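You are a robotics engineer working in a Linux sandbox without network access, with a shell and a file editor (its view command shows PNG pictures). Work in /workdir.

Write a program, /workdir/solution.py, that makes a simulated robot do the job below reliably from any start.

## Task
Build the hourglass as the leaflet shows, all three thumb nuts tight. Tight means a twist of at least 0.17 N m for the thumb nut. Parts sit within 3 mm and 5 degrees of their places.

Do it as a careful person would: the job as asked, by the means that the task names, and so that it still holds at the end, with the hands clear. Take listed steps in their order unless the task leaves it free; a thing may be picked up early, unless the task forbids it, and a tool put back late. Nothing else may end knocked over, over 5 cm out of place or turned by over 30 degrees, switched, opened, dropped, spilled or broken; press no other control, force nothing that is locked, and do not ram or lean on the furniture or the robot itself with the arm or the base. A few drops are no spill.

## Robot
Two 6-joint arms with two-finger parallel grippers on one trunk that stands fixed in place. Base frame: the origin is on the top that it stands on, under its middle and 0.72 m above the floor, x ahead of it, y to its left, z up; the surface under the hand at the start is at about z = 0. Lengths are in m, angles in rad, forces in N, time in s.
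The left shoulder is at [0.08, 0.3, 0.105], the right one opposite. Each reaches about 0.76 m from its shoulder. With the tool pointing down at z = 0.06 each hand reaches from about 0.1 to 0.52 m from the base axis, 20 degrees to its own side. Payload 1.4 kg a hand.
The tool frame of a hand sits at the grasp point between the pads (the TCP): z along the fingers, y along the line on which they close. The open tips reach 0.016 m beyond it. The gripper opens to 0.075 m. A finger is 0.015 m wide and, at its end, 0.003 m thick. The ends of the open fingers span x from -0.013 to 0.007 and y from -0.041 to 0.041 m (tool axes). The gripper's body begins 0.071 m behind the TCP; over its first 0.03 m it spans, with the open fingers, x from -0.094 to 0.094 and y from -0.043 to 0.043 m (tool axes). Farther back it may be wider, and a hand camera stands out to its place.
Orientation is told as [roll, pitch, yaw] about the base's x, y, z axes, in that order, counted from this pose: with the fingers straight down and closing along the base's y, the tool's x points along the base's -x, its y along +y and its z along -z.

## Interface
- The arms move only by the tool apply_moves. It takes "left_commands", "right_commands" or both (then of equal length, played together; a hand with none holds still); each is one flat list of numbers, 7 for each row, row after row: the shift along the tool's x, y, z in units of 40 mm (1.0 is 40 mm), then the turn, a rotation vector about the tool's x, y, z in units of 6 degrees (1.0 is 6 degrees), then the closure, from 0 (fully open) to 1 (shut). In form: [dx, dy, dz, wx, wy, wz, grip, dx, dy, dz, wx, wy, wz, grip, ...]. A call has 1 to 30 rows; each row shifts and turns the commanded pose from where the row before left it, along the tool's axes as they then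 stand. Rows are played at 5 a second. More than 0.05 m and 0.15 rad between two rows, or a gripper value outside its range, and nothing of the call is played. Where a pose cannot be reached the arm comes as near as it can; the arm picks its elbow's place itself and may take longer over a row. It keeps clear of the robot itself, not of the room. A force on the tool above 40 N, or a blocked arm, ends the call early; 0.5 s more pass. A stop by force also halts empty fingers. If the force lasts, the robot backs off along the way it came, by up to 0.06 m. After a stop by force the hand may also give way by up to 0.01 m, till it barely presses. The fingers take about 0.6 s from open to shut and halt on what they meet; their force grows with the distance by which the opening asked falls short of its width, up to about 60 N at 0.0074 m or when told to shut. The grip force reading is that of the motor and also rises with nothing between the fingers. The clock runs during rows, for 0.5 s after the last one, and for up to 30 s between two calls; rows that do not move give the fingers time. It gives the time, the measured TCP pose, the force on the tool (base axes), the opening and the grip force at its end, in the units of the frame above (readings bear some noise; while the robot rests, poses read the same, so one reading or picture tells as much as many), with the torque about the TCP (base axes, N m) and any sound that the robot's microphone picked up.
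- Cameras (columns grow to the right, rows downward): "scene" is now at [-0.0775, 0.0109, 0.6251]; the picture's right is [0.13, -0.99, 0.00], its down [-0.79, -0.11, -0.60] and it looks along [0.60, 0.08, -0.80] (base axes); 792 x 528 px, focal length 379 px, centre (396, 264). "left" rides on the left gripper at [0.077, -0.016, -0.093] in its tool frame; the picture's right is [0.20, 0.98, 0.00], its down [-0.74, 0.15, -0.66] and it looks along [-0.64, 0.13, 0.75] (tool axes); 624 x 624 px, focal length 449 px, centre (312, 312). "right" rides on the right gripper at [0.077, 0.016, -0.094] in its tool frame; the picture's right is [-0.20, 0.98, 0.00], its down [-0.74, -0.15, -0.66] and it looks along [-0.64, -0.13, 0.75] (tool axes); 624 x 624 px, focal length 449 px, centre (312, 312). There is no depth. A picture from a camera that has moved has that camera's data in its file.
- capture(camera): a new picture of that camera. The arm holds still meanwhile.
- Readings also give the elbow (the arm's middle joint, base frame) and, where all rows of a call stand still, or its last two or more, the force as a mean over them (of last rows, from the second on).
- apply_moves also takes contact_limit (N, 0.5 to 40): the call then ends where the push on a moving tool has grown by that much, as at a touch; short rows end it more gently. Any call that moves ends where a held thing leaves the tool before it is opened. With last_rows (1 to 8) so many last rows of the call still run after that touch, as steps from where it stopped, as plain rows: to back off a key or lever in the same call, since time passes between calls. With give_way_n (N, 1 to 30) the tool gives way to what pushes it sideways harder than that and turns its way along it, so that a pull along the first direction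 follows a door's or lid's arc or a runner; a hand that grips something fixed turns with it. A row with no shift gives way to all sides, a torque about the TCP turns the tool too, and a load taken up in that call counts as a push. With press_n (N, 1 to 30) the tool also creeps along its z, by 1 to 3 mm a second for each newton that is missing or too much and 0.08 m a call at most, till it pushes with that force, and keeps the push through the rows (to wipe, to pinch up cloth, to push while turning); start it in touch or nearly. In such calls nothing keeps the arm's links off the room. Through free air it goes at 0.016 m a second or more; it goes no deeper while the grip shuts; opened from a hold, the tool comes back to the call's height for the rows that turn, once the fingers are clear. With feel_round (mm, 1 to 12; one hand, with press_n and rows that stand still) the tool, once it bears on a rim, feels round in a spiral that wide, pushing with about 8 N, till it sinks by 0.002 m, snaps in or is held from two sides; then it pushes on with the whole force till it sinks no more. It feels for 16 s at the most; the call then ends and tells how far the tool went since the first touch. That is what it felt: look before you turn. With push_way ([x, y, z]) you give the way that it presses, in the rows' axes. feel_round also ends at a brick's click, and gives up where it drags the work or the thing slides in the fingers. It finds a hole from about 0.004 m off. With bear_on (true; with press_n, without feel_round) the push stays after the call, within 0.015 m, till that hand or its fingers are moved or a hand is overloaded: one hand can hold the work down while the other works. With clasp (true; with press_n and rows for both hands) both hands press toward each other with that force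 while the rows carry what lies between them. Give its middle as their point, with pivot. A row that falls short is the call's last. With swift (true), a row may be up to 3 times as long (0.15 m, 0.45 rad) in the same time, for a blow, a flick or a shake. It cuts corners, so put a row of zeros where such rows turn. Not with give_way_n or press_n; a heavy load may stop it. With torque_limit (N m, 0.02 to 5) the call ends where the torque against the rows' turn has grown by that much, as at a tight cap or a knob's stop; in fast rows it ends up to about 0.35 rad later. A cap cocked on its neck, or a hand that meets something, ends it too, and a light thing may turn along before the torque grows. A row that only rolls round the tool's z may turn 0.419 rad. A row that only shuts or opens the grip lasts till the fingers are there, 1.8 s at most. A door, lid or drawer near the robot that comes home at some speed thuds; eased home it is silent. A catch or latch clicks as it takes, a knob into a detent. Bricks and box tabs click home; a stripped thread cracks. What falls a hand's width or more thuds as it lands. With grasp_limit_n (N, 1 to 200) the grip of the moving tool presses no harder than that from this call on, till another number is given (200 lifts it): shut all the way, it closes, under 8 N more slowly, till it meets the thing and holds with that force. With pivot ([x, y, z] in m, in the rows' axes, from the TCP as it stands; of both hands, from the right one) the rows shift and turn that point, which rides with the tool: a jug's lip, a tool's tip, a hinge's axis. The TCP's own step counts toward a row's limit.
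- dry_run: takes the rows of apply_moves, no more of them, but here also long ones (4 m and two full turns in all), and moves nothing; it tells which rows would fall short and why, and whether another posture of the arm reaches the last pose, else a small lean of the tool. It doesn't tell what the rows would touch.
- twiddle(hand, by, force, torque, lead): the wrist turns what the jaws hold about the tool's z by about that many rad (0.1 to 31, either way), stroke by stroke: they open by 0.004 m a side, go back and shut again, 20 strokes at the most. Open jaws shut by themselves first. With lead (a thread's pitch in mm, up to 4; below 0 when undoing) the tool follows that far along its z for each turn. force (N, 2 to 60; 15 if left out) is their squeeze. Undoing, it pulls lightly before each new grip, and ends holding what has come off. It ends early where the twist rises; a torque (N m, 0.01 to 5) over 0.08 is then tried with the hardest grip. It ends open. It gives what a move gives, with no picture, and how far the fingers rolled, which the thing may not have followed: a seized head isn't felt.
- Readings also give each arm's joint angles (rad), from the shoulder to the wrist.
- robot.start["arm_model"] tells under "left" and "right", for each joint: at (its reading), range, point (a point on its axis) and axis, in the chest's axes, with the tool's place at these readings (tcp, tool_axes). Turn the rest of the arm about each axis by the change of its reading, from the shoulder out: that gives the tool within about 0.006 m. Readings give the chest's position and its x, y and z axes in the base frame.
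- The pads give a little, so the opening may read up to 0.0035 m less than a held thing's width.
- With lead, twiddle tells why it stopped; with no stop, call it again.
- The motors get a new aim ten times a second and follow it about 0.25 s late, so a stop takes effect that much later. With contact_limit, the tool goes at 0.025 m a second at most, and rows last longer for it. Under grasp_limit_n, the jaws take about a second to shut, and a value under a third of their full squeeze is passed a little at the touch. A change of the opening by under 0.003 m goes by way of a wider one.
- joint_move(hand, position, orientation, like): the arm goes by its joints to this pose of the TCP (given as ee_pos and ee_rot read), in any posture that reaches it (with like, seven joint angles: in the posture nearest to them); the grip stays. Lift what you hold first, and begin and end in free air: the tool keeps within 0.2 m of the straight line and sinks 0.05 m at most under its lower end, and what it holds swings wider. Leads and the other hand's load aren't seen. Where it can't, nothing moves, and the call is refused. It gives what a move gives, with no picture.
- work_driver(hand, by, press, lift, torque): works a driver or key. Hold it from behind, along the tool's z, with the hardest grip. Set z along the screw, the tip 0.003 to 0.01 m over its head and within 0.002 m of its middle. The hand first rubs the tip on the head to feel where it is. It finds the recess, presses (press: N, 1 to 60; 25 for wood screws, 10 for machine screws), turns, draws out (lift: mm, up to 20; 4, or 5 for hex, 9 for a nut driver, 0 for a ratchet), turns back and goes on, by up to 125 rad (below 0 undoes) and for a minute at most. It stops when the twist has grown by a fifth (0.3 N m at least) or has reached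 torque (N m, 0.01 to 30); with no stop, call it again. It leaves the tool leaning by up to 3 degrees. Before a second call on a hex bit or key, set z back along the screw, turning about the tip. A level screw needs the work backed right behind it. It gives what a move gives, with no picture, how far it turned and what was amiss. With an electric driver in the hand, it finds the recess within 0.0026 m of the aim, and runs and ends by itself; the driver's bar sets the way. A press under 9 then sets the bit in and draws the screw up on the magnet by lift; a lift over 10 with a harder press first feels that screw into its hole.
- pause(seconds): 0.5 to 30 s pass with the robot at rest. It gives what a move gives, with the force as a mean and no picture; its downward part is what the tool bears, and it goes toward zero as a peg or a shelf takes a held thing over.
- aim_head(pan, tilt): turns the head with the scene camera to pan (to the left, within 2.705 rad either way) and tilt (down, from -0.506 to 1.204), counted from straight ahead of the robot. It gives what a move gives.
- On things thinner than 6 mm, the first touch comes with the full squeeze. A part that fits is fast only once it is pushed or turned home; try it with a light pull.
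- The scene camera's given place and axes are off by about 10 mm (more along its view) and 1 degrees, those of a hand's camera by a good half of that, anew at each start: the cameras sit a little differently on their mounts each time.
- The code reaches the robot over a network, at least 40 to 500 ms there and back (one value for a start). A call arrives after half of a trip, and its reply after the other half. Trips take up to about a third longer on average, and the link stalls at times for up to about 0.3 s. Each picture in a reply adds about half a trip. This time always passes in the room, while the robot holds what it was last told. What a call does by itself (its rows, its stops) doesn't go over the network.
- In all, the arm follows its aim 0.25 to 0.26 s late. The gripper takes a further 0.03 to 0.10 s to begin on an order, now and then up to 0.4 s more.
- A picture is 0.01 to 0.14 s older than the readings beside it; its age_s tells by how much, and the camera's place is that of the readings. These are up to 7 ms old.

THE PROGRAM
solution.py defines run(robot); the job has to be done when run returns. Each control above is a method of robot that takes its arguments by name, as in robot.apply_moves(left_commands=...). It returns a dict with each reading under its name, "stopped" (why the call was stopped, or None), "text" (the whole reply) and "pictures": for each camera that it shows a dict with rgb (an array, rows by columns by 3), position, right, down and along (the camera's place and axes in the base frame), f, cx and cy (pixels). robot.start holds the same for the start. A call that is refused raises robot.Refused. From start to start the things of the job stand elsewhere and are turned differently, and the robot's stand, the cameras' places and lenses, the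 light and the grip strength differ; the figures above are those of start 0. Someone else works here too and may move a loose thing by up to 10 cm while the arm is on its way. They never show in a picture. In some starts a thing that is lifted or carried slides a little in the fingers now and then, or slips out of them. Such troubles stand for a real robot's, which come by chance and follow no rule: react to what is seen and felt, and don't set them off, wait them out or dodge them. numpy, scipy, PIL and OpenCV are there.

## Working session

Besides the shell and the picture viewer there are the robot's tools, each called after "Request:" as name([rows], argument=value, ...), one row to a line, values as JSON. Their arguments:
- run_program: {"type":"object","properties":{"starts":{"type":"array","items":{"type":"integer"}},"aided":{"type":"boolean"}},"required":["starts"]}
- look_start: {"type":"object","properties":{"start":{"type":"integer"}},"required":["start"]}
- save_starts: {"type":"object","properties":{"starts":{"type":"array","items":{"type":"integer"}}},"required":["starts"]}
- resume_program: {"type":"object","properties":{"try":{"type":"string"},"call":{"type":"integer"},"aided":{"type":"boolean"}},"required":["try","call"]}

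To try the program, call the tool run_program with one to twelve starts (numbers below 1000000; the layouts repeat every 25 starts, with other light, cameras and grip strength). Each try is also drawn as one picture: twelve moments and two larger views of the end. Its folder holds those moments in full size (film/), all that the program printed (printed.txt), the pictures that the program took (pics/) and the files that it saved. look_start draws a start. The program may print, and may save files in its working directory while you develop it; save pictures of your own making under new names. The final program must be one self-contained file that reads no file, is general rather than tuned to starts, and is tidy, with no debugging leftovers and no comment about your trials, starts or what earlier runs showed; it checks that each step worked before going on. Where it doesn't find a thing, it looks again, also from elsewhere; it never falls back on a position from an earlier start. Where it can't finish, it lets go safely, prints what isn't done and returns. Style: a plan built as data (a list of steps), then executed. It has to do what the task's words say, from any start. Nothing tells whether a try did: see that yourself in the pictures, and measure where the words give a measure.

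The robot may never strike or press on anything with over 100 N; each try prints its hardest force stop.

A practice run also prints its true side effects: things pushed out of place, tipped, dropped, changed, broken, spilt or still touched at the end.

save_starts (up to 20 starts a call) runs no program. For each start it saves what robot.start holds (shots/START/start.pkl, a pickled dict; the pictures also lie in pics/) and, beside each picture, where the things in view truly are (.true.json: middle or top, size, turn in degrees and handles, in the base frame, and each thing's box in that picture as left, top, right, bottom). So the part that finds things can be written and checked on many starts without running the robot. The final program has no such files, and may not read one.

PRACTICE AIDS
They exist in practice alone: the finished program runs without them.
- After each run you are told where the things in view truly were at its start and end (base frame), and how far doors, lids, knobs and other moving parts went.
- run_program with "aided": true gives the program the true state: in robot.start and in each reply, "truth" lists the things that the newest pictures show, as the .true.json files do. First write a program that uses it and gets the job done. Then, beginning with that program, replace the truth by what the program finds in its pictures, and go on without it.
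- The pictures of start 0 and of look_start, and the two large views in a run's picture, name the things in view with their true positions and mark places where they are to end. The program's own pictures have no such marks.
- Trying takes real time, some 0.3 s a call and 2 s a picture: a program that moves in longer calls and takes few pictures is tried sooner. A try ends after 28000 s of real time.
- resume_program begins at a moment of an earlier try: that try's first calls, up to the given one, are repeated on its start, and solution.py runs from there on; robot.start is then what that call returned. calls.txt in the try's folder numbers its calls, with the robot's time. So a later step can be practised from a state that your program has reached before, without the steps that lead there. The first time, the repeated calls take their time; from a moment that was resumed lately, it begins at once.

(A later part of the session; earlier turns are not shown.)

```bash
cd /workdir; cat src/60_arm* src/70_world*
```

```text
# -------------------------------------------------------------------- arms

CAMERA_AXES = np.array([[0.203, 0.9792, 0], [-0.7384, 0.1531, -0.6567], [-0.6431, 0.1332, 0.7541]])
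CAMERA_PLACES = {"left": (0.0773, -0.0161, -0.094), "right": (0.0775, 0.016, -0.0925)}
CAMERA_BODY = Solid.box((-0.016, 0.016), (-0.016, 0.016), (-0.026, 0.002))
LINK_MASSES = [(1, 1.3, (0, 0, UPPER_ARM / 2)), (2, 1.0, (0, 0, FOREARM / 2)),
               (3, 0.45, (0, 0, WRIST / 2)), (5, 0.9, (0.008, 0, 0.06))]
OFFSET_DOUBT = np.array([1.5, 1.8, 2.0, 2.2, 2.0, 2.5]) * DEG
SLACK_DOUBT = np.array([0.1, 0.12, 0.15, 0.2, 0.15, 0.2]) * DEG
FLEX = np.array([0, 0.05, 0.2, 0.3, 0.2, 0]) * DEG    # per N m
FLEX_DOUBT = np.array([0, 0.08, 0.25, 0.5, 0.4, 0.4]) * DEG


def orthonormal(matrix):
    left, _, right = np.linalg.svd(matrix)
    return left @ right


def camera_pose(position, axes):
    pose = shift(*position)
    pose[:3, :3] = orthonormal(np.array(axes, float).T)
    return pose


class Arm(Posed):
    """An arm: what its motors read, where it truly is, and what it was last told.

    A true joint angle is the motor's plus a fixed offset, a slack that changes
    with the posture, and a flex that grows with the weight on the joint.
    """

    def __init__(self, estimate, side, reading):
        self.estimate, self.side = estimate, side
        self.sign = 1 if side == "left" else -1
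        self.base = np.array([0.06, 0.3 * self.sign, 0.0])
        self.errors = np.array([np.zeros(6), np.zeros(6), FLEX])
        self.slot = estimate.enrol(self, np.r_[OFFSET_DOUBT, SLACK_DOUBT, FLEX_DOUBT])
        mirror = np.array([[1, self.sign, 1]])
        self.mount = camera_pose(CAMERA_PLACES[side], CAMERA_AXES * mirror * [[self.sign], [1], [1]])
        self.camera = Frame(self, self.mount, doubt(5.5, 5.5, 0.45, 0.45))
        self.tips = Frame(self, np.eye(4), np.zeros(6))
        self.knows_tips = False
        self.held = self.motors = None
        self.barred = []    # postures that the robot has declined
        self.read(reading)

    def tool_at(self, joints):
        return link_frames(self.base, joints)[..., TOOL, :, :]

    def solve(self, tools):
        return solve_joints(self.base, tools)

    def read(self, reading):
        roll, pitch, yaw = reading[self.side + "_ee_rot"]
        self.gap = reading[self.side + "_finger_gap"]
        self.note(shift(*reading[self.side + "_ee_pos"])
                  @ turn(Z, yaw) @ turn(Y, pitch) @ turn(X, roll) @ POINT_DOWN)

    def note(self, tool):
        """Takes in the tool's pose as the motors tell it."""
        motors = self.solve(tool)[0]
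        if self.motors is not None:
            keep = np.exp(-norm(motors - self.motors) / 0.8 - 0.002)
            self.estimate.loosen(slice(self.slot.start + 6, self.slot.start + 12),
                                 SLACK_DOUBT * np.sqrt(1 - keep ** 2), keep)
            self.errors[1] *= keep
        self.motors = motors
        self.torques = self.weight_torques(motors) + self.load_torques(motors)
        self.correct(np.zeros(18))

    def torques_of(self, joints, masses):
        frames, twists = link_frames(self.base, joints), joint_twists(self.base, joints)
        torques = np.zeros(6)
        for link, mass, centre in masses:
            point = (frames[link] @ shift(*centre))[:3, 3]
            torques[:link + 1] -= 9.81 * mass * (twist_about(point) @ twists)[2, :link + 1]
        return torques

    def weight_torques(self, joints):
        return self.torques_of(joints, LINK_MASSES)

    def load_torques(self, joints):
        if self.held is None:
            return np.zeros(6)
        centre = (self.held.local @ shift(z=min(self.held.shape.height / 2, 0.05)))[:3, 3]
        return self.torques_of(joints, [(TOOL, self.held.shape.mass, centre)])

    def motors_for(self, joints):
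        """The motor angles that give these true joint angles."""
        offset, slack, flex = self.errors
        return joints - offset - slack - flex * (self.weight_torques(joints)
                                                 + self.load_torques(joints))

    def correct(self, step):
        self.errors += step.reshape(3, 6)
        offset, slack, flex = self.errors
        self.joints = self.motors + offset + slack + flex * self.torques
        self.frames = link_frames(self.base, self.joints)
        self.pose = self.frames[TOOL]
        self.twists = joint_twists(self.base, self.joints)

    def jacobian(self):
        rows = np.zeros((6, len(self.estimate.covariance)))
        rows[:, self.slot] = np.c_[self.twists, self.twists, self.twists * self.torques]
        return rows

    def body(self, gap):
        """Its solids as (name, link, pose on the link, solid)."""
        parts = [("link", link, np.eye(4), solid) for link, solid in LINKS]
        parts += [("palm", TOOL, np.eye(4), solid) for solid in (PALM, MOTOR)]
        parts.append(("camera", TOOL, self.camera.local, CAMERA_BODY))
        parts.append(("camera", TOOL, shift(0, self.mount[1, 3] / 2, 0), CAMERA_STALK))
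        for side in (1, -1):
            aside = shift(y=side * gap / 2)
            parts += [("tip", TOOL, aside, FINGERTIPS[side]),
                      ("finger", TOOL, aside, FINGER_ROOTS[side])]
        return parts

    def balls(self):
        """Roughly the room that it takes, for the other arm."""
        knots = np.vstack([self.base, self.frames[[1, 2, 3, 5], :3, 3],
                           carry(self.pose, np.array([[-CRANK, 0, -0.07], [0, 0, -0.03]]))])
        centres = np.vstack([np.linspace(a, b, 6) for a, b in zip(knots, knots[1:])]
                            + [self.camera.pose[:3, 3]])
        return np.c_[centres, np.full(len(centres), 0.07)]
# ------------------------------------------------------------------- world

INVENTORY = [FOOT, TOP, LEAFLET, BOARD, PLANT, BULB] + 3 * [COLUMN, COLLAR, NUT] + 2 * [CORK]
SCENERY = (LEAFLET, BOARD, PLANT)
WALL_BEHIND_LEAFLET = 0.21


def model_doubt(shape):
    """How far the best fit of a shape's model may lie from the truth."""
    return doubt(4, 4, 1.5, 1.5) if shape in SCENERY else doubt(0.15, 0.3, 0.2, 0.1)


def spread_of(shape):
    """How far from the foot a thing of this shape is looked for."""
    return 0.6 if shape.radius < 0.05 else 0.9


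@dataclass
class Rest:
    """A way in which a shape can rest on the table, and how exactly it does."""
    pose: np.ndarray
    sigmas: np.ndarray


def upright_rests(shape):
    if shape in (BULB, COLUMN):
        return [Rest(shift(z=BOARD_HEIGHT * (shape is COLUMN)), doubt(0, 5, 0.2))]
    period, count = {FOOT: (120, 20), TOP: (120, 15), LEAFLET: (180, 40),
                     BOARD: (180, 18)}.get(shape, (0, 1))
    return [Rest(turn(Z, i * period * DEG / count), doubt(0, 0.1, 0.05, period / count))
            for i in range(count)]


def fallen_rests(shape):
    """Lying on its side; the bulb may also lean, and a nut may lie on its dome."""
    if shape not in (BULB, COLUMN, COLLAR, NUT):
        return []
    pivot = 0.03 if shape is BULB else shape.height / 2
    yaws = np.arange(0, 360 if shape in (BULB, NUT) else 180, 12 if shape.height > 0.1 else 20)
    tilts = {BULB: [(90, 2), (50, 12)]}.get(shape, [(90, 2)])
    rests = [Rest(shift(z=shape.radius) @ turn(Z, yaw * DEG) @ turn(Y, tilt * DEG) @ shift(z=-pivot),
                  doubt(0, 2 + spread / 4, spread, 8))
             for yaw in yaws for tilt, spread in tilts]
    if shape is NUT:
        rests.append(Rest(shift(z=shape.height) @ POINT_DOWN, doubt(0, 1, 10)))
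    return rests


class World:
    """The robot, the things about it, and what its cameras tell of them."""

    def __init__(self, robot):
        self.robot = robot
        self.estimate = Estimate()
        self.base, self.head = Anchor(self.estimate), Anchor(self.estimate)
        self.arms = {side: Arm(self.estimate, side, robot.start) for side in ("left", "right")}
        self.cameras = {side: arm.camera for side, arm in self.arms.items()}
        self.cameras["scene"] = Frame(self.head, np.eye(4), doubt(7, 14, 0.7, 0.7))
        self.things = [Thing(self.base, shape) for shape in INVENTORY]
        self.foot, self.top, self.leaflet, self.board, self.plant, self.bulb = self.things[:6]
        self.bench = []     # where parts were found
        self.table_tones = {}
        self.pictures = 0
        self.eye = self.picture = None

    def all_of(self, shape):
        return [thing for thing in self.things if thing.shape is shape]

    def found(self):
        return [thing for thing in self.things if thing.found]

    def loose(self, shape):
        return [thing for thing in self.all_of(shape) if thing.found and not thing.fitted]

    def assembly(self):
        return [self.foot] + [thing for thing in self.things if thing.fitted and thing.found]

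    def sees(self, thing):
        return thing.seen_at == self.pictures

    def padding(self, thing):
        """Room to leave about a thing for what is not known of it."""
        return 8 * MM if thing.shape in SCENERY else 0.0 if thing.seen_near else 4 * MM

    def wall(self):
        """The plane of the wall behind the leaflet, as a normal and an offset."""
        if not self.leaflet.found:
            return np.array([0, 0, 0, 1.0])
        front = self.leaflet.pose
        return np.r_[front[:3, 1], WALL_BEHIND_LEAFLET - front[:3, 1] @ front[:3, 3]]

    def look(self, eye, things=None):
        """Takes a picture and refines these things, or all that it shows."""
        self.take_in(eye, self.robot.capture(camera=eye)["pictures"][eye], things)

    def take_in(self, eye, shot, things=None):
        told = camera_pose(shot["position"], [shot["right"], shot["down"], shot["along"]])
        self.eye, self.picture = eye, Picture(shot)
        self.pictures += 1
        if eye == "scene":
            self.head.pose = told
        else:
            self.arms[eye].note(told @ inverse(self.arms[eye].mount))
            self.find_fingertips(self.arms[eye])
        self.learn_table_tone()
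        for thing in [thing for thing in things or self.found() if not self.observe(thing, True)]:
            self.observe(thing)

    def find_fingertips(self, arm):
        """Learns from the open fingers in the picture how the camera sits on the hand."""
        if arm.knows_tips or arm.gap < FULL_GAP - MM:
            return
        sighting = Matcher(self.picture, OPEN_FINGERS).fit(arm.tips.pose_in(self.camera),
                                                           arm.tips.covariance_in(self.camera))
        if sighting.support > 0.75:
            arm.tips.measure(self.camera, *sighting.softened(doubt(0.1, 0.2, 1.5, 1.5)))
            arm.knows_tips = True

    @property
    def camera(self):
        return self.cameras[self.eye]

    def learn_table_tone(self):
        spots = np.array(list(itertools.product(np.arange(0.1, 0.55, 0.02),
                                                np.arange(-0.55, 0.55, 0.02), [0])))
        spots = carry(inverse(self.camera.pose), spots)
        spots = spots[self.matcher(None).visible(spots)]
        tones = self.table_tones.setdefault(self.eye, [])
        if len(spots) > 60:
            x, y = self.picture.project(spots).astype(int).T
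            tone = self.picture.tone[y, x]
            tone = tone[(tone[:, 2] > 4.2) & (tone[:, 0] > -0.3)]
            if len(tone) > 30:
                tones.append(np.median(tone[tone[:, 0] <= np.median(tone[:, 0]) + 0.02], axis=0))
        self.picture.table_tone = np.median(tones or [[-0.1, -0.03, 4.8]], axis=0)

    def matcher(self, shape, but=None):
        """A matcher for the last picture that knows what stands in the way."""
        screens = [(solid, thing.pose, 0.3 * MM) for thing in self.found() if thing is not but
                   for solid in thing.shape.solids]
        for side, arm in self.arms.items():
            own = side == self.eye
            screens += [(solid, arm.frames[link] @ local, 0.5 * MM if own else 10 * MM)
                        for name, link, local, solid in arm.body(arm.gap)
                        if not own or name in ("tip", "finger", "palm")]
        camera = self.camera.pose
        intos = [inverse(pose) @ camera for _, pose, _ in screens]
        return Matcher(self.picture, shape,
                       [(solid, into, (solid.centre - into[:3, 3]) @ into[:3, :3], margin)
                        for (solid, _, margin), into in zip(screens, intos)])

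    def observe(self, thing, only_if_sure=False):
        """Fits the thing to the last picture; gives whether it was there, or None if hidden."""
        ends = carry(thing.pose_in(self.camera), np.outer([0, 0.5, 1], [0, 0, thing.shape.height]))
        if not self.picture.shows(ends, -100).any():
            return None
        if self.eye != "scene" and not thing.seen_near and only_if_sure:
            thing.loosen(thing.leeway())
        pose, rows = thing.looks(self.camera)
        covariance = (rows @ self.estimate.covariance @ rows.T
                      + np.diag(model_doubt(thing.shape) ** 2))
        stir = twist_axes(thing.parent.pose_in(self.camera)) @ thing.leeway()
        matcher = self.matcher(thing.shape, thing)
        for scale in (1, 5):
            sighting = matcher.fit(pose, covariance + scale ** 2 * stir @ stir.T)
            if only_if_sure and not (sighting.convincing(thing.shape) and sighting.support > SURE
                                     and sighting.surprise(pose, covariance) < 25):
                return None
            if sighting.convincing(thing.shape, strictly=scale > 1):
                if sighting.surprise(pose, covariance) > 40:
                    thing.loosen(3 * scale * thing.leeway())
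                self.accept(thing, sighting)
                return True
            if sighting.shown < 0.6:
                return None
        thing.misses += 1
        return False

    def forget(self, thing):
        thing.put(self.base, None, np.zeros(6))
        thing.misses, thing.fitted = 0, False
        for other in self.things:
            if other.parent is thing and not other.fitted:
                self.forget(other)

    def accept(self, thing, sighting):
        thing.measure_looks(self.camera, *sighting.softened(model_doubt(thing.shape)))
        thing.misses, thing.seen_at = 0, self.pictures
        thing.sightings += 1
        if self.eye != "scene" and not thing.seen_near and thing.shape not in SCENERY:
            self.bench.append(thing.middle)
        thing.seen_near |= self.eye != "scene"

    def in_reach(self, spots, spread=0.6):
        """Which places of the table, within the spread of the foot, could hold a part."""
        near = np.min([norm(spots[:, :2] - arm.base[:2]) for arm in self.arms.values()], 0)
        inside = (near < 0.85) & (spots[:, 0] > -0.12)
        if self.foot.found:
            inside &= norm(spots[:, :2] - self.foot.middle[:2]) < spread
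        if self.leaflet.found:
            front = self.leaflet.pose
            inside &= (spots[:, :2] - front[:2, 3]) @ front[:2, 1] > -WALL_BEHIND_LEAFLET - 0.03
        return inside

    def is_taken(self, shape, pose):
        """Whether something else is known to be where this would be."""
        middle = (pose @ shift(z=min(shape.height / 2, 0.03)))[:3, 3]
        robot = [(arm.base, 0.075) for arm in self.arms.values()] + [(np.zeros(3), 0.06)]
        if any(norm(middle[:2] - centre[:2]) < radius for centre, radius in robot):
            return True
        for thing in self.found():
            local = carry(inverse(thing.pose), middle[None])[0]
            if thing.shape is BOARD:
                if shape in (CORK, TOP, FOOT) and (abs(local[:2]) < [0.09, 0.07]).all():
                    return True
            elif shape not in SCENERY:
                balls = thing.shape.balls
                room = 0.5 * min(shape.radius, 0.06)
                if ((norm(balls[:, :3] - local) < balls[:, 3] + room).any()
                        or thing.shape is TOP and norm(local[:2]) < TOP.radius):
                    return True
        return False

    def discover(self, shape, fallen=False, around=None):
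        """Searches the last picture for things of this shape that are not found yet."""
        wanted = [thing for thing in self.all_of(shape) if thing.local is None]
        rests = fallen_rests(shape) if fallen else upright_rests(shape)
        if not wanted or not rests:
            return
        camera = self.camera.pose
        table = inverse(camera)
        size = 3 * TILE if shape is LEAFLET else TILE
        tiles = np.array(list(itertools.product(np.arange(-0.08, 0.9, size),
                                                np.arange(-0.96, 1.0, size), [0])))
        useful = self.in_reach(tiles, spread_of(shape)) & self.picture.shows(carry(table, tiles), -40)
        if around is not None:
            useful &= norm(tiles[:, :2] - around[:2]) < 0.16
        sightings = []
        for pose, rest in self.candidates(shape, rests, table, tiles[useful, :2], size):
            sigmas = twist_axes(table) * (rest.sigmas + doubt(5, 3, 0.7))
            sighting = self.matcher(shape).fit(pose, sigmas @ sigmas.T)
            if sighting.convincing(shape, strictly=True):
                sightings.append((self.merit(shape, sighting), sighting, rest))
        for merit, sighting, rest in sorted(sightings, key=lambda entry: -entry[0]):
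            pose = self.camera.pose @ sighting.pose
            level = rest.pose.copy()
            if fallen:
                level = turn(Z, heading(pose[:3, 2]) - heading(rest.pose[:3, 2])) @ rest.pose
            elif rest.sigmas[5]:
                level = turn(Z, heading(pose[:3, 0]))
            level[:2, 3] = pose[:2, 3]
            if wanted and merit > 0 and not self.is_taken(shape, pose):
                thing = wanted.pop(0)
                thing.put(self.base, level, rest.sigmas * [1, 1, 1, 1, 1, 3] + doubt(50))
                thing.seen_near, thing.sightings = False, 0
                self.accept(thing, sighting)
                if self.is_double(thing):
                    self.forget(thing)
                    wanted.append(thing)
                elif shape in (COLLAR, COLUMN) and fallen and self.points_inward(thing):
                    thing.turn_over()

    def points_inward(self, thing):
        """Whether its upper end lies toward the nearer arm."""
        ways = [thing.middle - arm.base for arm in self.arms.values()]
        return min(ways, key=norm) @ thing.pose[:3, 2] < 0

    def is_double(self, thing):
        """Whether it has turned out to be a thing that was found before."""
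        return any(other is not thing and other.found and other.sightings >= thing.sightings
                   and norm(other.middle - thing.middle) < 11 * MM
                   for other in self.all_of(thing.shape))

    def candidates(self, shape, rests, table, tiles, size):
        """A few promising (pose, rest) for the shape, well apart from each other."""
        matcher = Matcher(self.picture, shape)
        if shape in (FOOT, TOP):
            discs = Matcher(self.picture, DISC).scan(table, upright_rests(DISC), tiles, size, 2)
            tiles = [(inverse(table) @ pose)[:2, 3] for _, pose, _ in discs[:6]]
            scored = matcher.scan(table, rests, tiles, 0.012, 2)
        else:
            level = 8 if shape is LEAFLET else 4 if len(rests) > 1 else 2
            scored = matcher.scan(table, rests, tiles, size, level)
        screened, chosen = self.matcher(shape), []
        for score, pose, rest in scored[:150]:
            ends = carry(pose, np.outer([0.2, 0.8], [0, 0, shape.height]))
            if (score > 0.2 and len(chosen) < 10
                    and all(norm(ends - other).max() > 0.012 for _, _, other in chosen)
                    and screened.visible(ends).any()
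                    and not self.is_taken(shape, inverse(table) @ pose)):
                chosen.append((pose, rest, ends))
        return [(pose, rest) for pose, rest, _ in chosen]

    @staticmethod
    def merit(shape, sighting):
        """Above 0 for a sighting that is good enough to believe with no other evidence."""
        return sighting.support + 0.5 * sighting.tint - (0.6 if shape is BULB else 0.7)
```

```bash
cd /workdir; cat src/80_room* src/82_motion*
```

```text
# -------------------------------------------------------------------- room

AMPLE = 50 * MM
PADDING = {"link": 6 * MM, "palm": 0.0, "camera": 5 * MM, "finger": 0.0, "tip": 0.0}
HEAD_POLE = np.array([[0, 0, 0.02, 0.055], [-0.04, 0, 0.62, 0.08]]
                     + [[-0.03, 0, z, 0.045] for z in np.arange(0.08, 0.58, 0.04)])
OWN_BALLS = [(0, np.array([[0, 0, 0.03, 0.055], [0.015, 0, 0.095, 0.055]])),
             (1, np.array([[0, 0, z, 0.04] for z in np.arange(0.04, 0.2, 0.03)]))]


def balls_of(shape, pose, padding=0.0):
    return np.c_[carry(pose, shape.balls[:, :3]), shape.balls[:, 3] + padding]


def gap_to_balls(body, poses, balls):
    """For each pose of a solid or a load, how far it is from the nearest ball."""
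    gaps = np.full(len(poses), AMPLE)
    centres = carry(poses, body.centre[None])[:, 0]
    reach = body.radius + AMPLE + balls[:, 3]
    near = ((balls[:, :3] + reach[:, None] > centres.min(0))
            & (balls[:, :3] - reach[:, None] < centres.max(0))).all(1)
    balls, reach = balls[near], reach[near]
    squares = (dot(centres, centres)[:, None] - 2 * centres @ balls[:, :3].T
               + dot(balls[:, :3], balls[:, :3]))
    i, j = np.nonzero(squares < reach ** 2)
    local = np.einsum("ki,kij->kj", balls[j, :3] - poses[i, :3, 3], poses[i, :3, :3])
    np.minimum.at(gaps, i, body.distance(local) - balls[j, 3])
    return gaps


class Room:
    """The room about one arm.

    The load is a (thing, pose in the tool) that the hand carries. The fingers may
    come up to the touched things; the fingertips and the load to the grazed ones.
    Only a straddling hand may have things between its open fingers.
    """

    def __init__(self, world, arm, gap, load=None, touched=(), grazed=(), straddling=False):
        self.arm, self.wall = arm, world.wall()
        self.landing = bool(touched or grazed)
        self.parts = arm.body(gap)
        if load is not None:
            self.parts += [("load", TOOL, load[1], solid) for solid in load[0].shape.solids]
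        elif not straddling and gap > MM:
            between_fingers = Solid.box((-0.02, 0.007), (-gap / 2, gap / 2), (-0.07, 0.012))
            self.parts.append(("tip", TOOL, np.eye(4), between_fingers))
        fixed = [HEAD_POLE] + [other.balls() for other in world.arms.values() if other is not arm]
        things = {thing: balls_of(thing.shape, thing.pose, world.padding(thing))
                  for thing in world.found() if load is None or thing is not load[0]}
        spared = {"finger": touched, "tip": [*touched, *grazed], "load": grazed}
        self.balls = {name: np.vstack(fixed + [balls for thing, balls in things.items()
                                               if thing not in spared.get(name, ())])
                      for name in [*PADDING, "load"]}

    def clearance(self, joints):
        """For each posture, the least distance to anything; below 0 where it collides."""
        frames = link_frames(self.arm.base, joints.reshape(-1, 6))
        wrist_out = dot(frames[:, 4, :3, 3] - self.arm.base, frames[:, 0, :3, 0])
        least = np.minimum(AMPLE, wrist_out - 40 * MM)
        for posture in self.arm.barred:
            least = np.minimum(least, sweep(posture, joints.reshape(-1, 6)) - 25 * MM)
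        for name, link, local, solid in self.parts:
            poses = frames[:, link] @ local
            corners = carry(poses, solid.corners)
            gaps = [gap_to_balls(solid, poses, self.balls[name]),
                    (corners @ self.wall[:3] + self.wall[3]).min(1)]
            if link > 1:
                grazing = self.landing and name in ("tip", "load")
                gaps.append(corners[..., 2].min(1) + 12 * MM * grazing)
            if link == TOOL:
                gaps += [gap_to_balls(solid, inverse(frames[:, own]) @ poses, balls)
                         for own, balls in OWN_BALLS]
            least = np.minimum(least, np.min(gaps, 0) - PADDING.get(name, 0.0))
        return least.reshape(joints.shape[:-1])

    def route(self, start, goal):
        """Postures from the start to the goal, by way of raised postures where that is safer."""
        ends = np.array([start, goal])
        floors = self.clearance(ends) - 1.5 * MM
        costs = {}

        def cost(corners):
            total = 0.0
            for a, b in zip(corners, corners[1:]):
                key = (a.tobytes(), b.tobytes())
                if key not in costs:
                    postures = between(a, b, 12 * MM)
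                    clear = self.clearance(postures)
                    risk = 1 + 40 * np.exp(-np.maximum(clear, 0) / (10 * MM))
                    floor = (floors + 0.07 * sweep(ends, postures[:, None])).min(1)
                    passable = (clear > np.minimum(floor, 5 * MM)).all()
                    costs[key] = risk.mean() * sweep(a, b) if passable else np.inf
                total += costs[key]
                if total >= best_cost:
                    break
            return total

        def raised(joints, angle):
            return np.clip(joints - [0, angle, 0, 0, 0, 0], LOWEST + 0.05, HIGHEST - 0.05)

        lifts = sorted(itertools.product((0, 0.2, 0.45, 0.8), repeat=2), key=sum)
        best, best_cost = None, np.inf
        dice = np.random.default_rng(0)
        for i, lift in zip(range(200), itertools.cycle(lifts)):
            vias = [raised(start, lift[0]), raised(goal, lift[1])]
            if i >= len(lifts):
                if best is not None and (i > 60 or best_cost < 0.3 + 4 * sweep(start, goal)):
                    break
                vias.insert(1, raised(sum(vias) / 2 + 0.35 * dice.standard_normal(6), 0.2))
            corners = [start, *vias, goal]
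            total = cost(corners)
            if total < best_cost:
                best, best_cost = corners, total
        if best is None:
            raise Trouble("there is no free way for the arm")
        return np.vstack([between(a, b, 12 * MM) for a, b in zip(best, best[1:]) if (a != b).any()]
                         or [goal])


LEVERS = np.array([0.42, 0.42, 0.4, 0.25, 0.2, 0.13])


def sweep(start, goal):
    """About how far the hand moves between two postures."""
    return norm((goal - start) * LEVERS)


def between(start, goal, step):
    count = int(sweep(start, goal) / step) + 1
    return np.linspace(start, goal, count + 1)[1:]
# ------------------------------------------------------------------ motion

FRICTION = np.array([0.006, 0.013, 0.014, 0.017, 0.013, 0.012])   # as a lag, rad
STIFFNESS = np.array([80, 80, 80, 10, 10, 10])
LEAST_STEP = 0.0015
ROW_UNITS = np.repeat([40 * MM, 6 * DEG], 3)
JOINT_SETS = np.array(list(itertools.product((False, True), repeat=6))[1:])
FAST, GENTLE, SLOW = 42 * MM, 22 * MM, 7 * MM   # for each row


class Mover:
    """Drives one arm. Its joints are soft and stick, so each is aimed beyond its goal."""

    def __init__(self, world, arm):
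        self.world, self.robot, self.arm = world, world.robot, arm
        self.aims = arm.motors.copy()
        self.ways = np.zeros(6, int)                            # how each joint last moved
        self.lags = np.array([0 * FRICTION, FRICTION, -FRICTION])   # indexed by way
        self.closure = 1 - min(arm.gap / FULL_GAP, 1)
        self.reading = None

    def room(self, gap=None, straddling=False):
        held = self.arm.held
        return Room(self.world, self.arm, gap or self.arm.gap, held and (held, held.local),
                    straddling=straddling)

    def play(self, aims, **options):
        """Sends the motors' aims, one for each row."""
        arm, steps = self.arm, [self.aims]
        for aim in aims:
            whole = twist_to(arm.tool_at(aim), arm.tool_at(steps[-1]))
            count = int(max(norm(whole[:3]) / 0.045, norm(whole[3:]) / 0.135)) + 1
            steps += list(np.linspace(steps[-1], aim, count + 1)[1:])
        for chunk in np.array_split(steps[1:], (len(steps) + 28) // 30):
            tools = arm.tool_at(np.vstack([self.aims, chunk]))
            rows = [[*twist_to(step, np.eye(4)) / ROW_UNITS, self.closure]
                    for step in inverse(tools[:-1]) @ tools[1:]]
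            commands = {arm.side + "_commands": np.ravel(rows).tolist()}
            if sweep(self.aims, chunk).max() > 30 * MM:
                self.rehearse(commands, chunk)
            self.reading, self.aims = self.robot.apply_moves(**commands, **options), chunk[-1]
            arm.read(self.reading)
            if self.reading["stopped"] or "out of reach" in self.reading["text"]:
                why = self.reading["stopped"] or "out of reach"
                self.restart()
                raise Stopped(f"the {arm.side} arm was stopped: {why}")

    def rehearse(self, commands, aims):
        """Asks the robot whether it can play these rows."""
        answer = self.robot.dry_run(**commands).get(self.arm.side + " hand would fall short")
        first = re.search(r"row (\d+)", str(answer))
        if first:
            arm = self.arm
            arm.barred.append(aims[int(first[1]) - 1] + arm.joints - arm.motors)
            raise Barred(f"the {arm.side} arm can't go the way that was planned")

    def restart(self):
        """After a stop, makes the place where the hand is its aim."""
        side = self.arm.side
        self.aims, self.ways = self.arm.motors.copy(), np.zeros(6, int)
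        try:
            self.arm.read(self.robot.joint_move(
                hand=side, position=list(self.reading[side + "_ee_pos"]),
                orientation=list(self.reading[side + "_ee_rot"]),
                like=list(self.reading[side + "_joint angles"])))
        except self.robot.Refused:
            pass

    def sag(self, joints):
        return self.arm.load_torques(joints) / STIFFNESS

    def lag(self):
        """How far each joint is aimed beyond where it is, apart from the load's weight."""
        return self.aims + self.sag(self.arm.joints) - self.arm.motors

    def follow(self, postures, pace=GENTLE, free=True, **options):
        """Moves through true postures at a pace, or a pace for each posture."""
        postures = np.vstack([self.arm.joints, postures])
        lengths = np.r_[0, np.cumsum(norm(np.diff(postures, axis=0) * LEVERS) + 1e-9)]
        paces = np.broadcast_to(pace, len(postures) - 1)
        aims, reached, moved, mark = [], postures[0], np.zeros(6, bool), 0.0
        before = self.arm.motors
        while mark < lengths[-1]:
            ahead = (lengths[1:] >= mark) & (lengths[:-1] <= mark + 50 * MM)
            mark += min(paces[ahead].min(), 10 * MM + mark, 3 * MM + 0.55 * (lengths[-1] - mark))
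            joints = np.array([np.interp(mark, lengths, column) for column in postures.T])
            change = joints - reached
            going = (abs(change) > LEAST_STEP) | (moved & (change * self.ways > 0))
            self.ways = np.where(going, np.sign(change).astype(int), self.ways)
            reached, moved = np.where(going, joints, reached), moved | going
            aim = self.arm.motors_for(reached) + self.lags[self.ways, range(6)] - self.sag(reached)
            aims.append(np.clip(np.where(moved, aim, self.aims), LOWEST, HIGHEST))
        self.play(aims + aims[-1:], **options)
        if free:
            self.learn_lags(before)

    def learn_lags(self, before):
        for joint, lag in enumerate(self.lag()):
            way = self.ways[joint]
            if (self.arm.motors[joint] - before[joint]) * way > LEAST_STEP:
                usual = way * FRICTION[joint]
                lag = np.clip(lag, usual - 1.2 * FRICTION[joint], usual + 1.2 * FRICTION[joint])
                self.lags[way, joint] += 0.6 * (lag - self.lags[way, joint])

    def travel(self, goal, gap=None):
        """Goes to a posture by a way that keeps clear of everything, with the jaws set so."""
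        arm = self.arm
        gap = arm.gap if gap is None else gap
        widest = max(gap, arm.gap)
        if not arm.held and self.room(widest).clearance(arm.joints) < 6 * MM:
            self.withdraw(widest)
        if abs(gap - arm.gap) > 2 * MM:
            if self.room(widest).clearance(arm.joints) < 0:
                raise Trouble("there is no room to move the fingers")
            self.open_to(gap)
        fastest = FAST if arm.held is None or arm.held.shape.mass < 0.1 else GENTLE
        for last in (False, False, False, True):
            room = self.room()
            postures = room.route(arm.joints, goal)
            paces = np.clip(SLOW + 0.8 * room.clearance(postures), SLOW, fastest)
            try:
                return self.follow(postures, paces)
            except Barred:
                if last or self.room().clearance(goal) < 0:
                    raise

    def glide(self, tools, pace=GENTLE, free=True, **options):
        """Moves the tool along straight lines through these poses."""
        poses = [self.arm.pose]
        for tool in np.reshape(tools, (-1, 4, 4)):
            whole = twist_to(tool, poses[-1])
            count = int(norm(whole[:3]) / (15 * MM) + norm(whole[3:]) / 0.1) + 1
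            poses += list(nudge(poses[-1], np.linspace(0, 1, count + 1)[1:, None] * whole))
        postures, spare = self.arm.solve(np.array(poses[1:]))
        if spare.min() < -0.01:
            raise Trouble("the hand can't go straight on from here")
        self.follow(postures, pace, free, **options)

    def withdraw(self, gap=None):
        """Draws the hand straight out of a tight spot, to where it has room for this gap."""
        back = -self.arm.pose[:3, 2]
        level = unit(back * [1, 1, 0])
        ways = unit(np.array([UP, back, UP + back, level + 0.2 * UP, level + UP]))
        lengths = np.arange(5, 200, 10) * MM
        tools = shift(*(ways[:, None] * lengths[:, None]).T).swapaxes(0, 1) @ self.arm.pose
        postures, spare = self.arm.solve(tools)
        clear = self.room(straddling=True).clearance(postures)
        costs = np.cumsum(np.where(spare > 0.02, np.exp(-clear / (4 * MM)) + 0.1, np.inf), 1)
        costs += 30 * np.exp(-self.room(gap).clearance(postures) / (10 * MM))
        way, end = np.unravel_index(costs.argmin(), costs.shape)
        if np.isfinite(costs[way, end]):
            self.follow(postures[way, :end + 1], GENTLE * 0.7)

    def rise(self, height=0.29):
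        """Lifts the hand straight up; it must lean outward to get so high."""
        start, postures = self.arm.pose, []
        outward = turn(Z, self.arm.joints[0])
        leans = outward @ turn(Y, -np.arange(0, 1.2, 0.01)) @ inverse(outward)
        for z in np.linspace(start[2, 3], height, 12)[1:]:
            tools = leans @ start
            tools[:, :3, 3] = *start[:2, 3], z
            joints, spare = self.arm.solve(tools)
            postures.append(joints[(spare > 0.04).argmax()])
        self.follow(np.array(postures))

    def settle(self, goal, point, scale):
        """Brings the tool to the goal by small steps of as few joints as will do.

        The scale maps an error, as a twist about the point, to one that is small
        enough below 1. Gives whether it became so.
        """
        scale = scale @ twist_about(point)
        stuck = np.zeros(6)
        for _ in range(7):
            error = scale @ twist_about(-self.arm.pose[:3, 3]) @ twist_to(goal, self.arm.pose)
            if norm(error) < 1:
                return True
            steps = self.best_steps(scale @ self.arm.twists, error)
            ways = np.sign(steps).astype(int)
            onward = ways == self.ways
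            lags = np.where(onward, ways * np.maximum(ways * self.lag(), 0.6 * FRICTION),
                            0.8 * self.lags[ways, range(6)])
            aim = self.arm.motors + steps + lags + stuck * ways - self.sag(self.arm.joints)
            aim = np.clip(np.where(ways != 0, aim, self.aims), LOWEST, HIGHEST)
            before, self.ways = self.arm.motors, np.where(ways != 0, ways, self.ways)
            self.play([aim, aim])
            self.learn_lags(before)
            stuck = 0.001 * ((ways != 0) & (abs(self.arm.motors - before) < 0.0002))
        return False

    def best_steps(self, effects, error):
        """Steps that undo the error, counting what each joint adds by stopping inexactly."""
        columns = effects * JOINT_SETS[:, None]
        rows = np.swapaxes(columns, 1, 2)
        steps = np.linalg.solve(rows @ columns + np.eye(6) / 0.05 ** 2, rows @ error[:, None])
        left = error - (columns @ steps)[..., 0]
        scatter = np.where(steps[..., 0] * self.ways > 0, 0.0008, 0.0016) * norm(rows)
        return steps[(dot(left, left) + dot(scatter, scatter)).argmin(), :, 0]

    def shut(self, force):
        self.closure = 1.0
        self.play([self.aims] * 2, grasp_limit_n=force)

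    def open_to(self, gap):
        self.closure = 1 - min(gap / FULL_GAP, 1)
        self.play([self.aims])


def tolerance(across, up, tilt, spin):
    """A scale for Mover.settle, from mm and degrees."""
    return np.diag(1 / doubt(across, up, tilt, spin))
```

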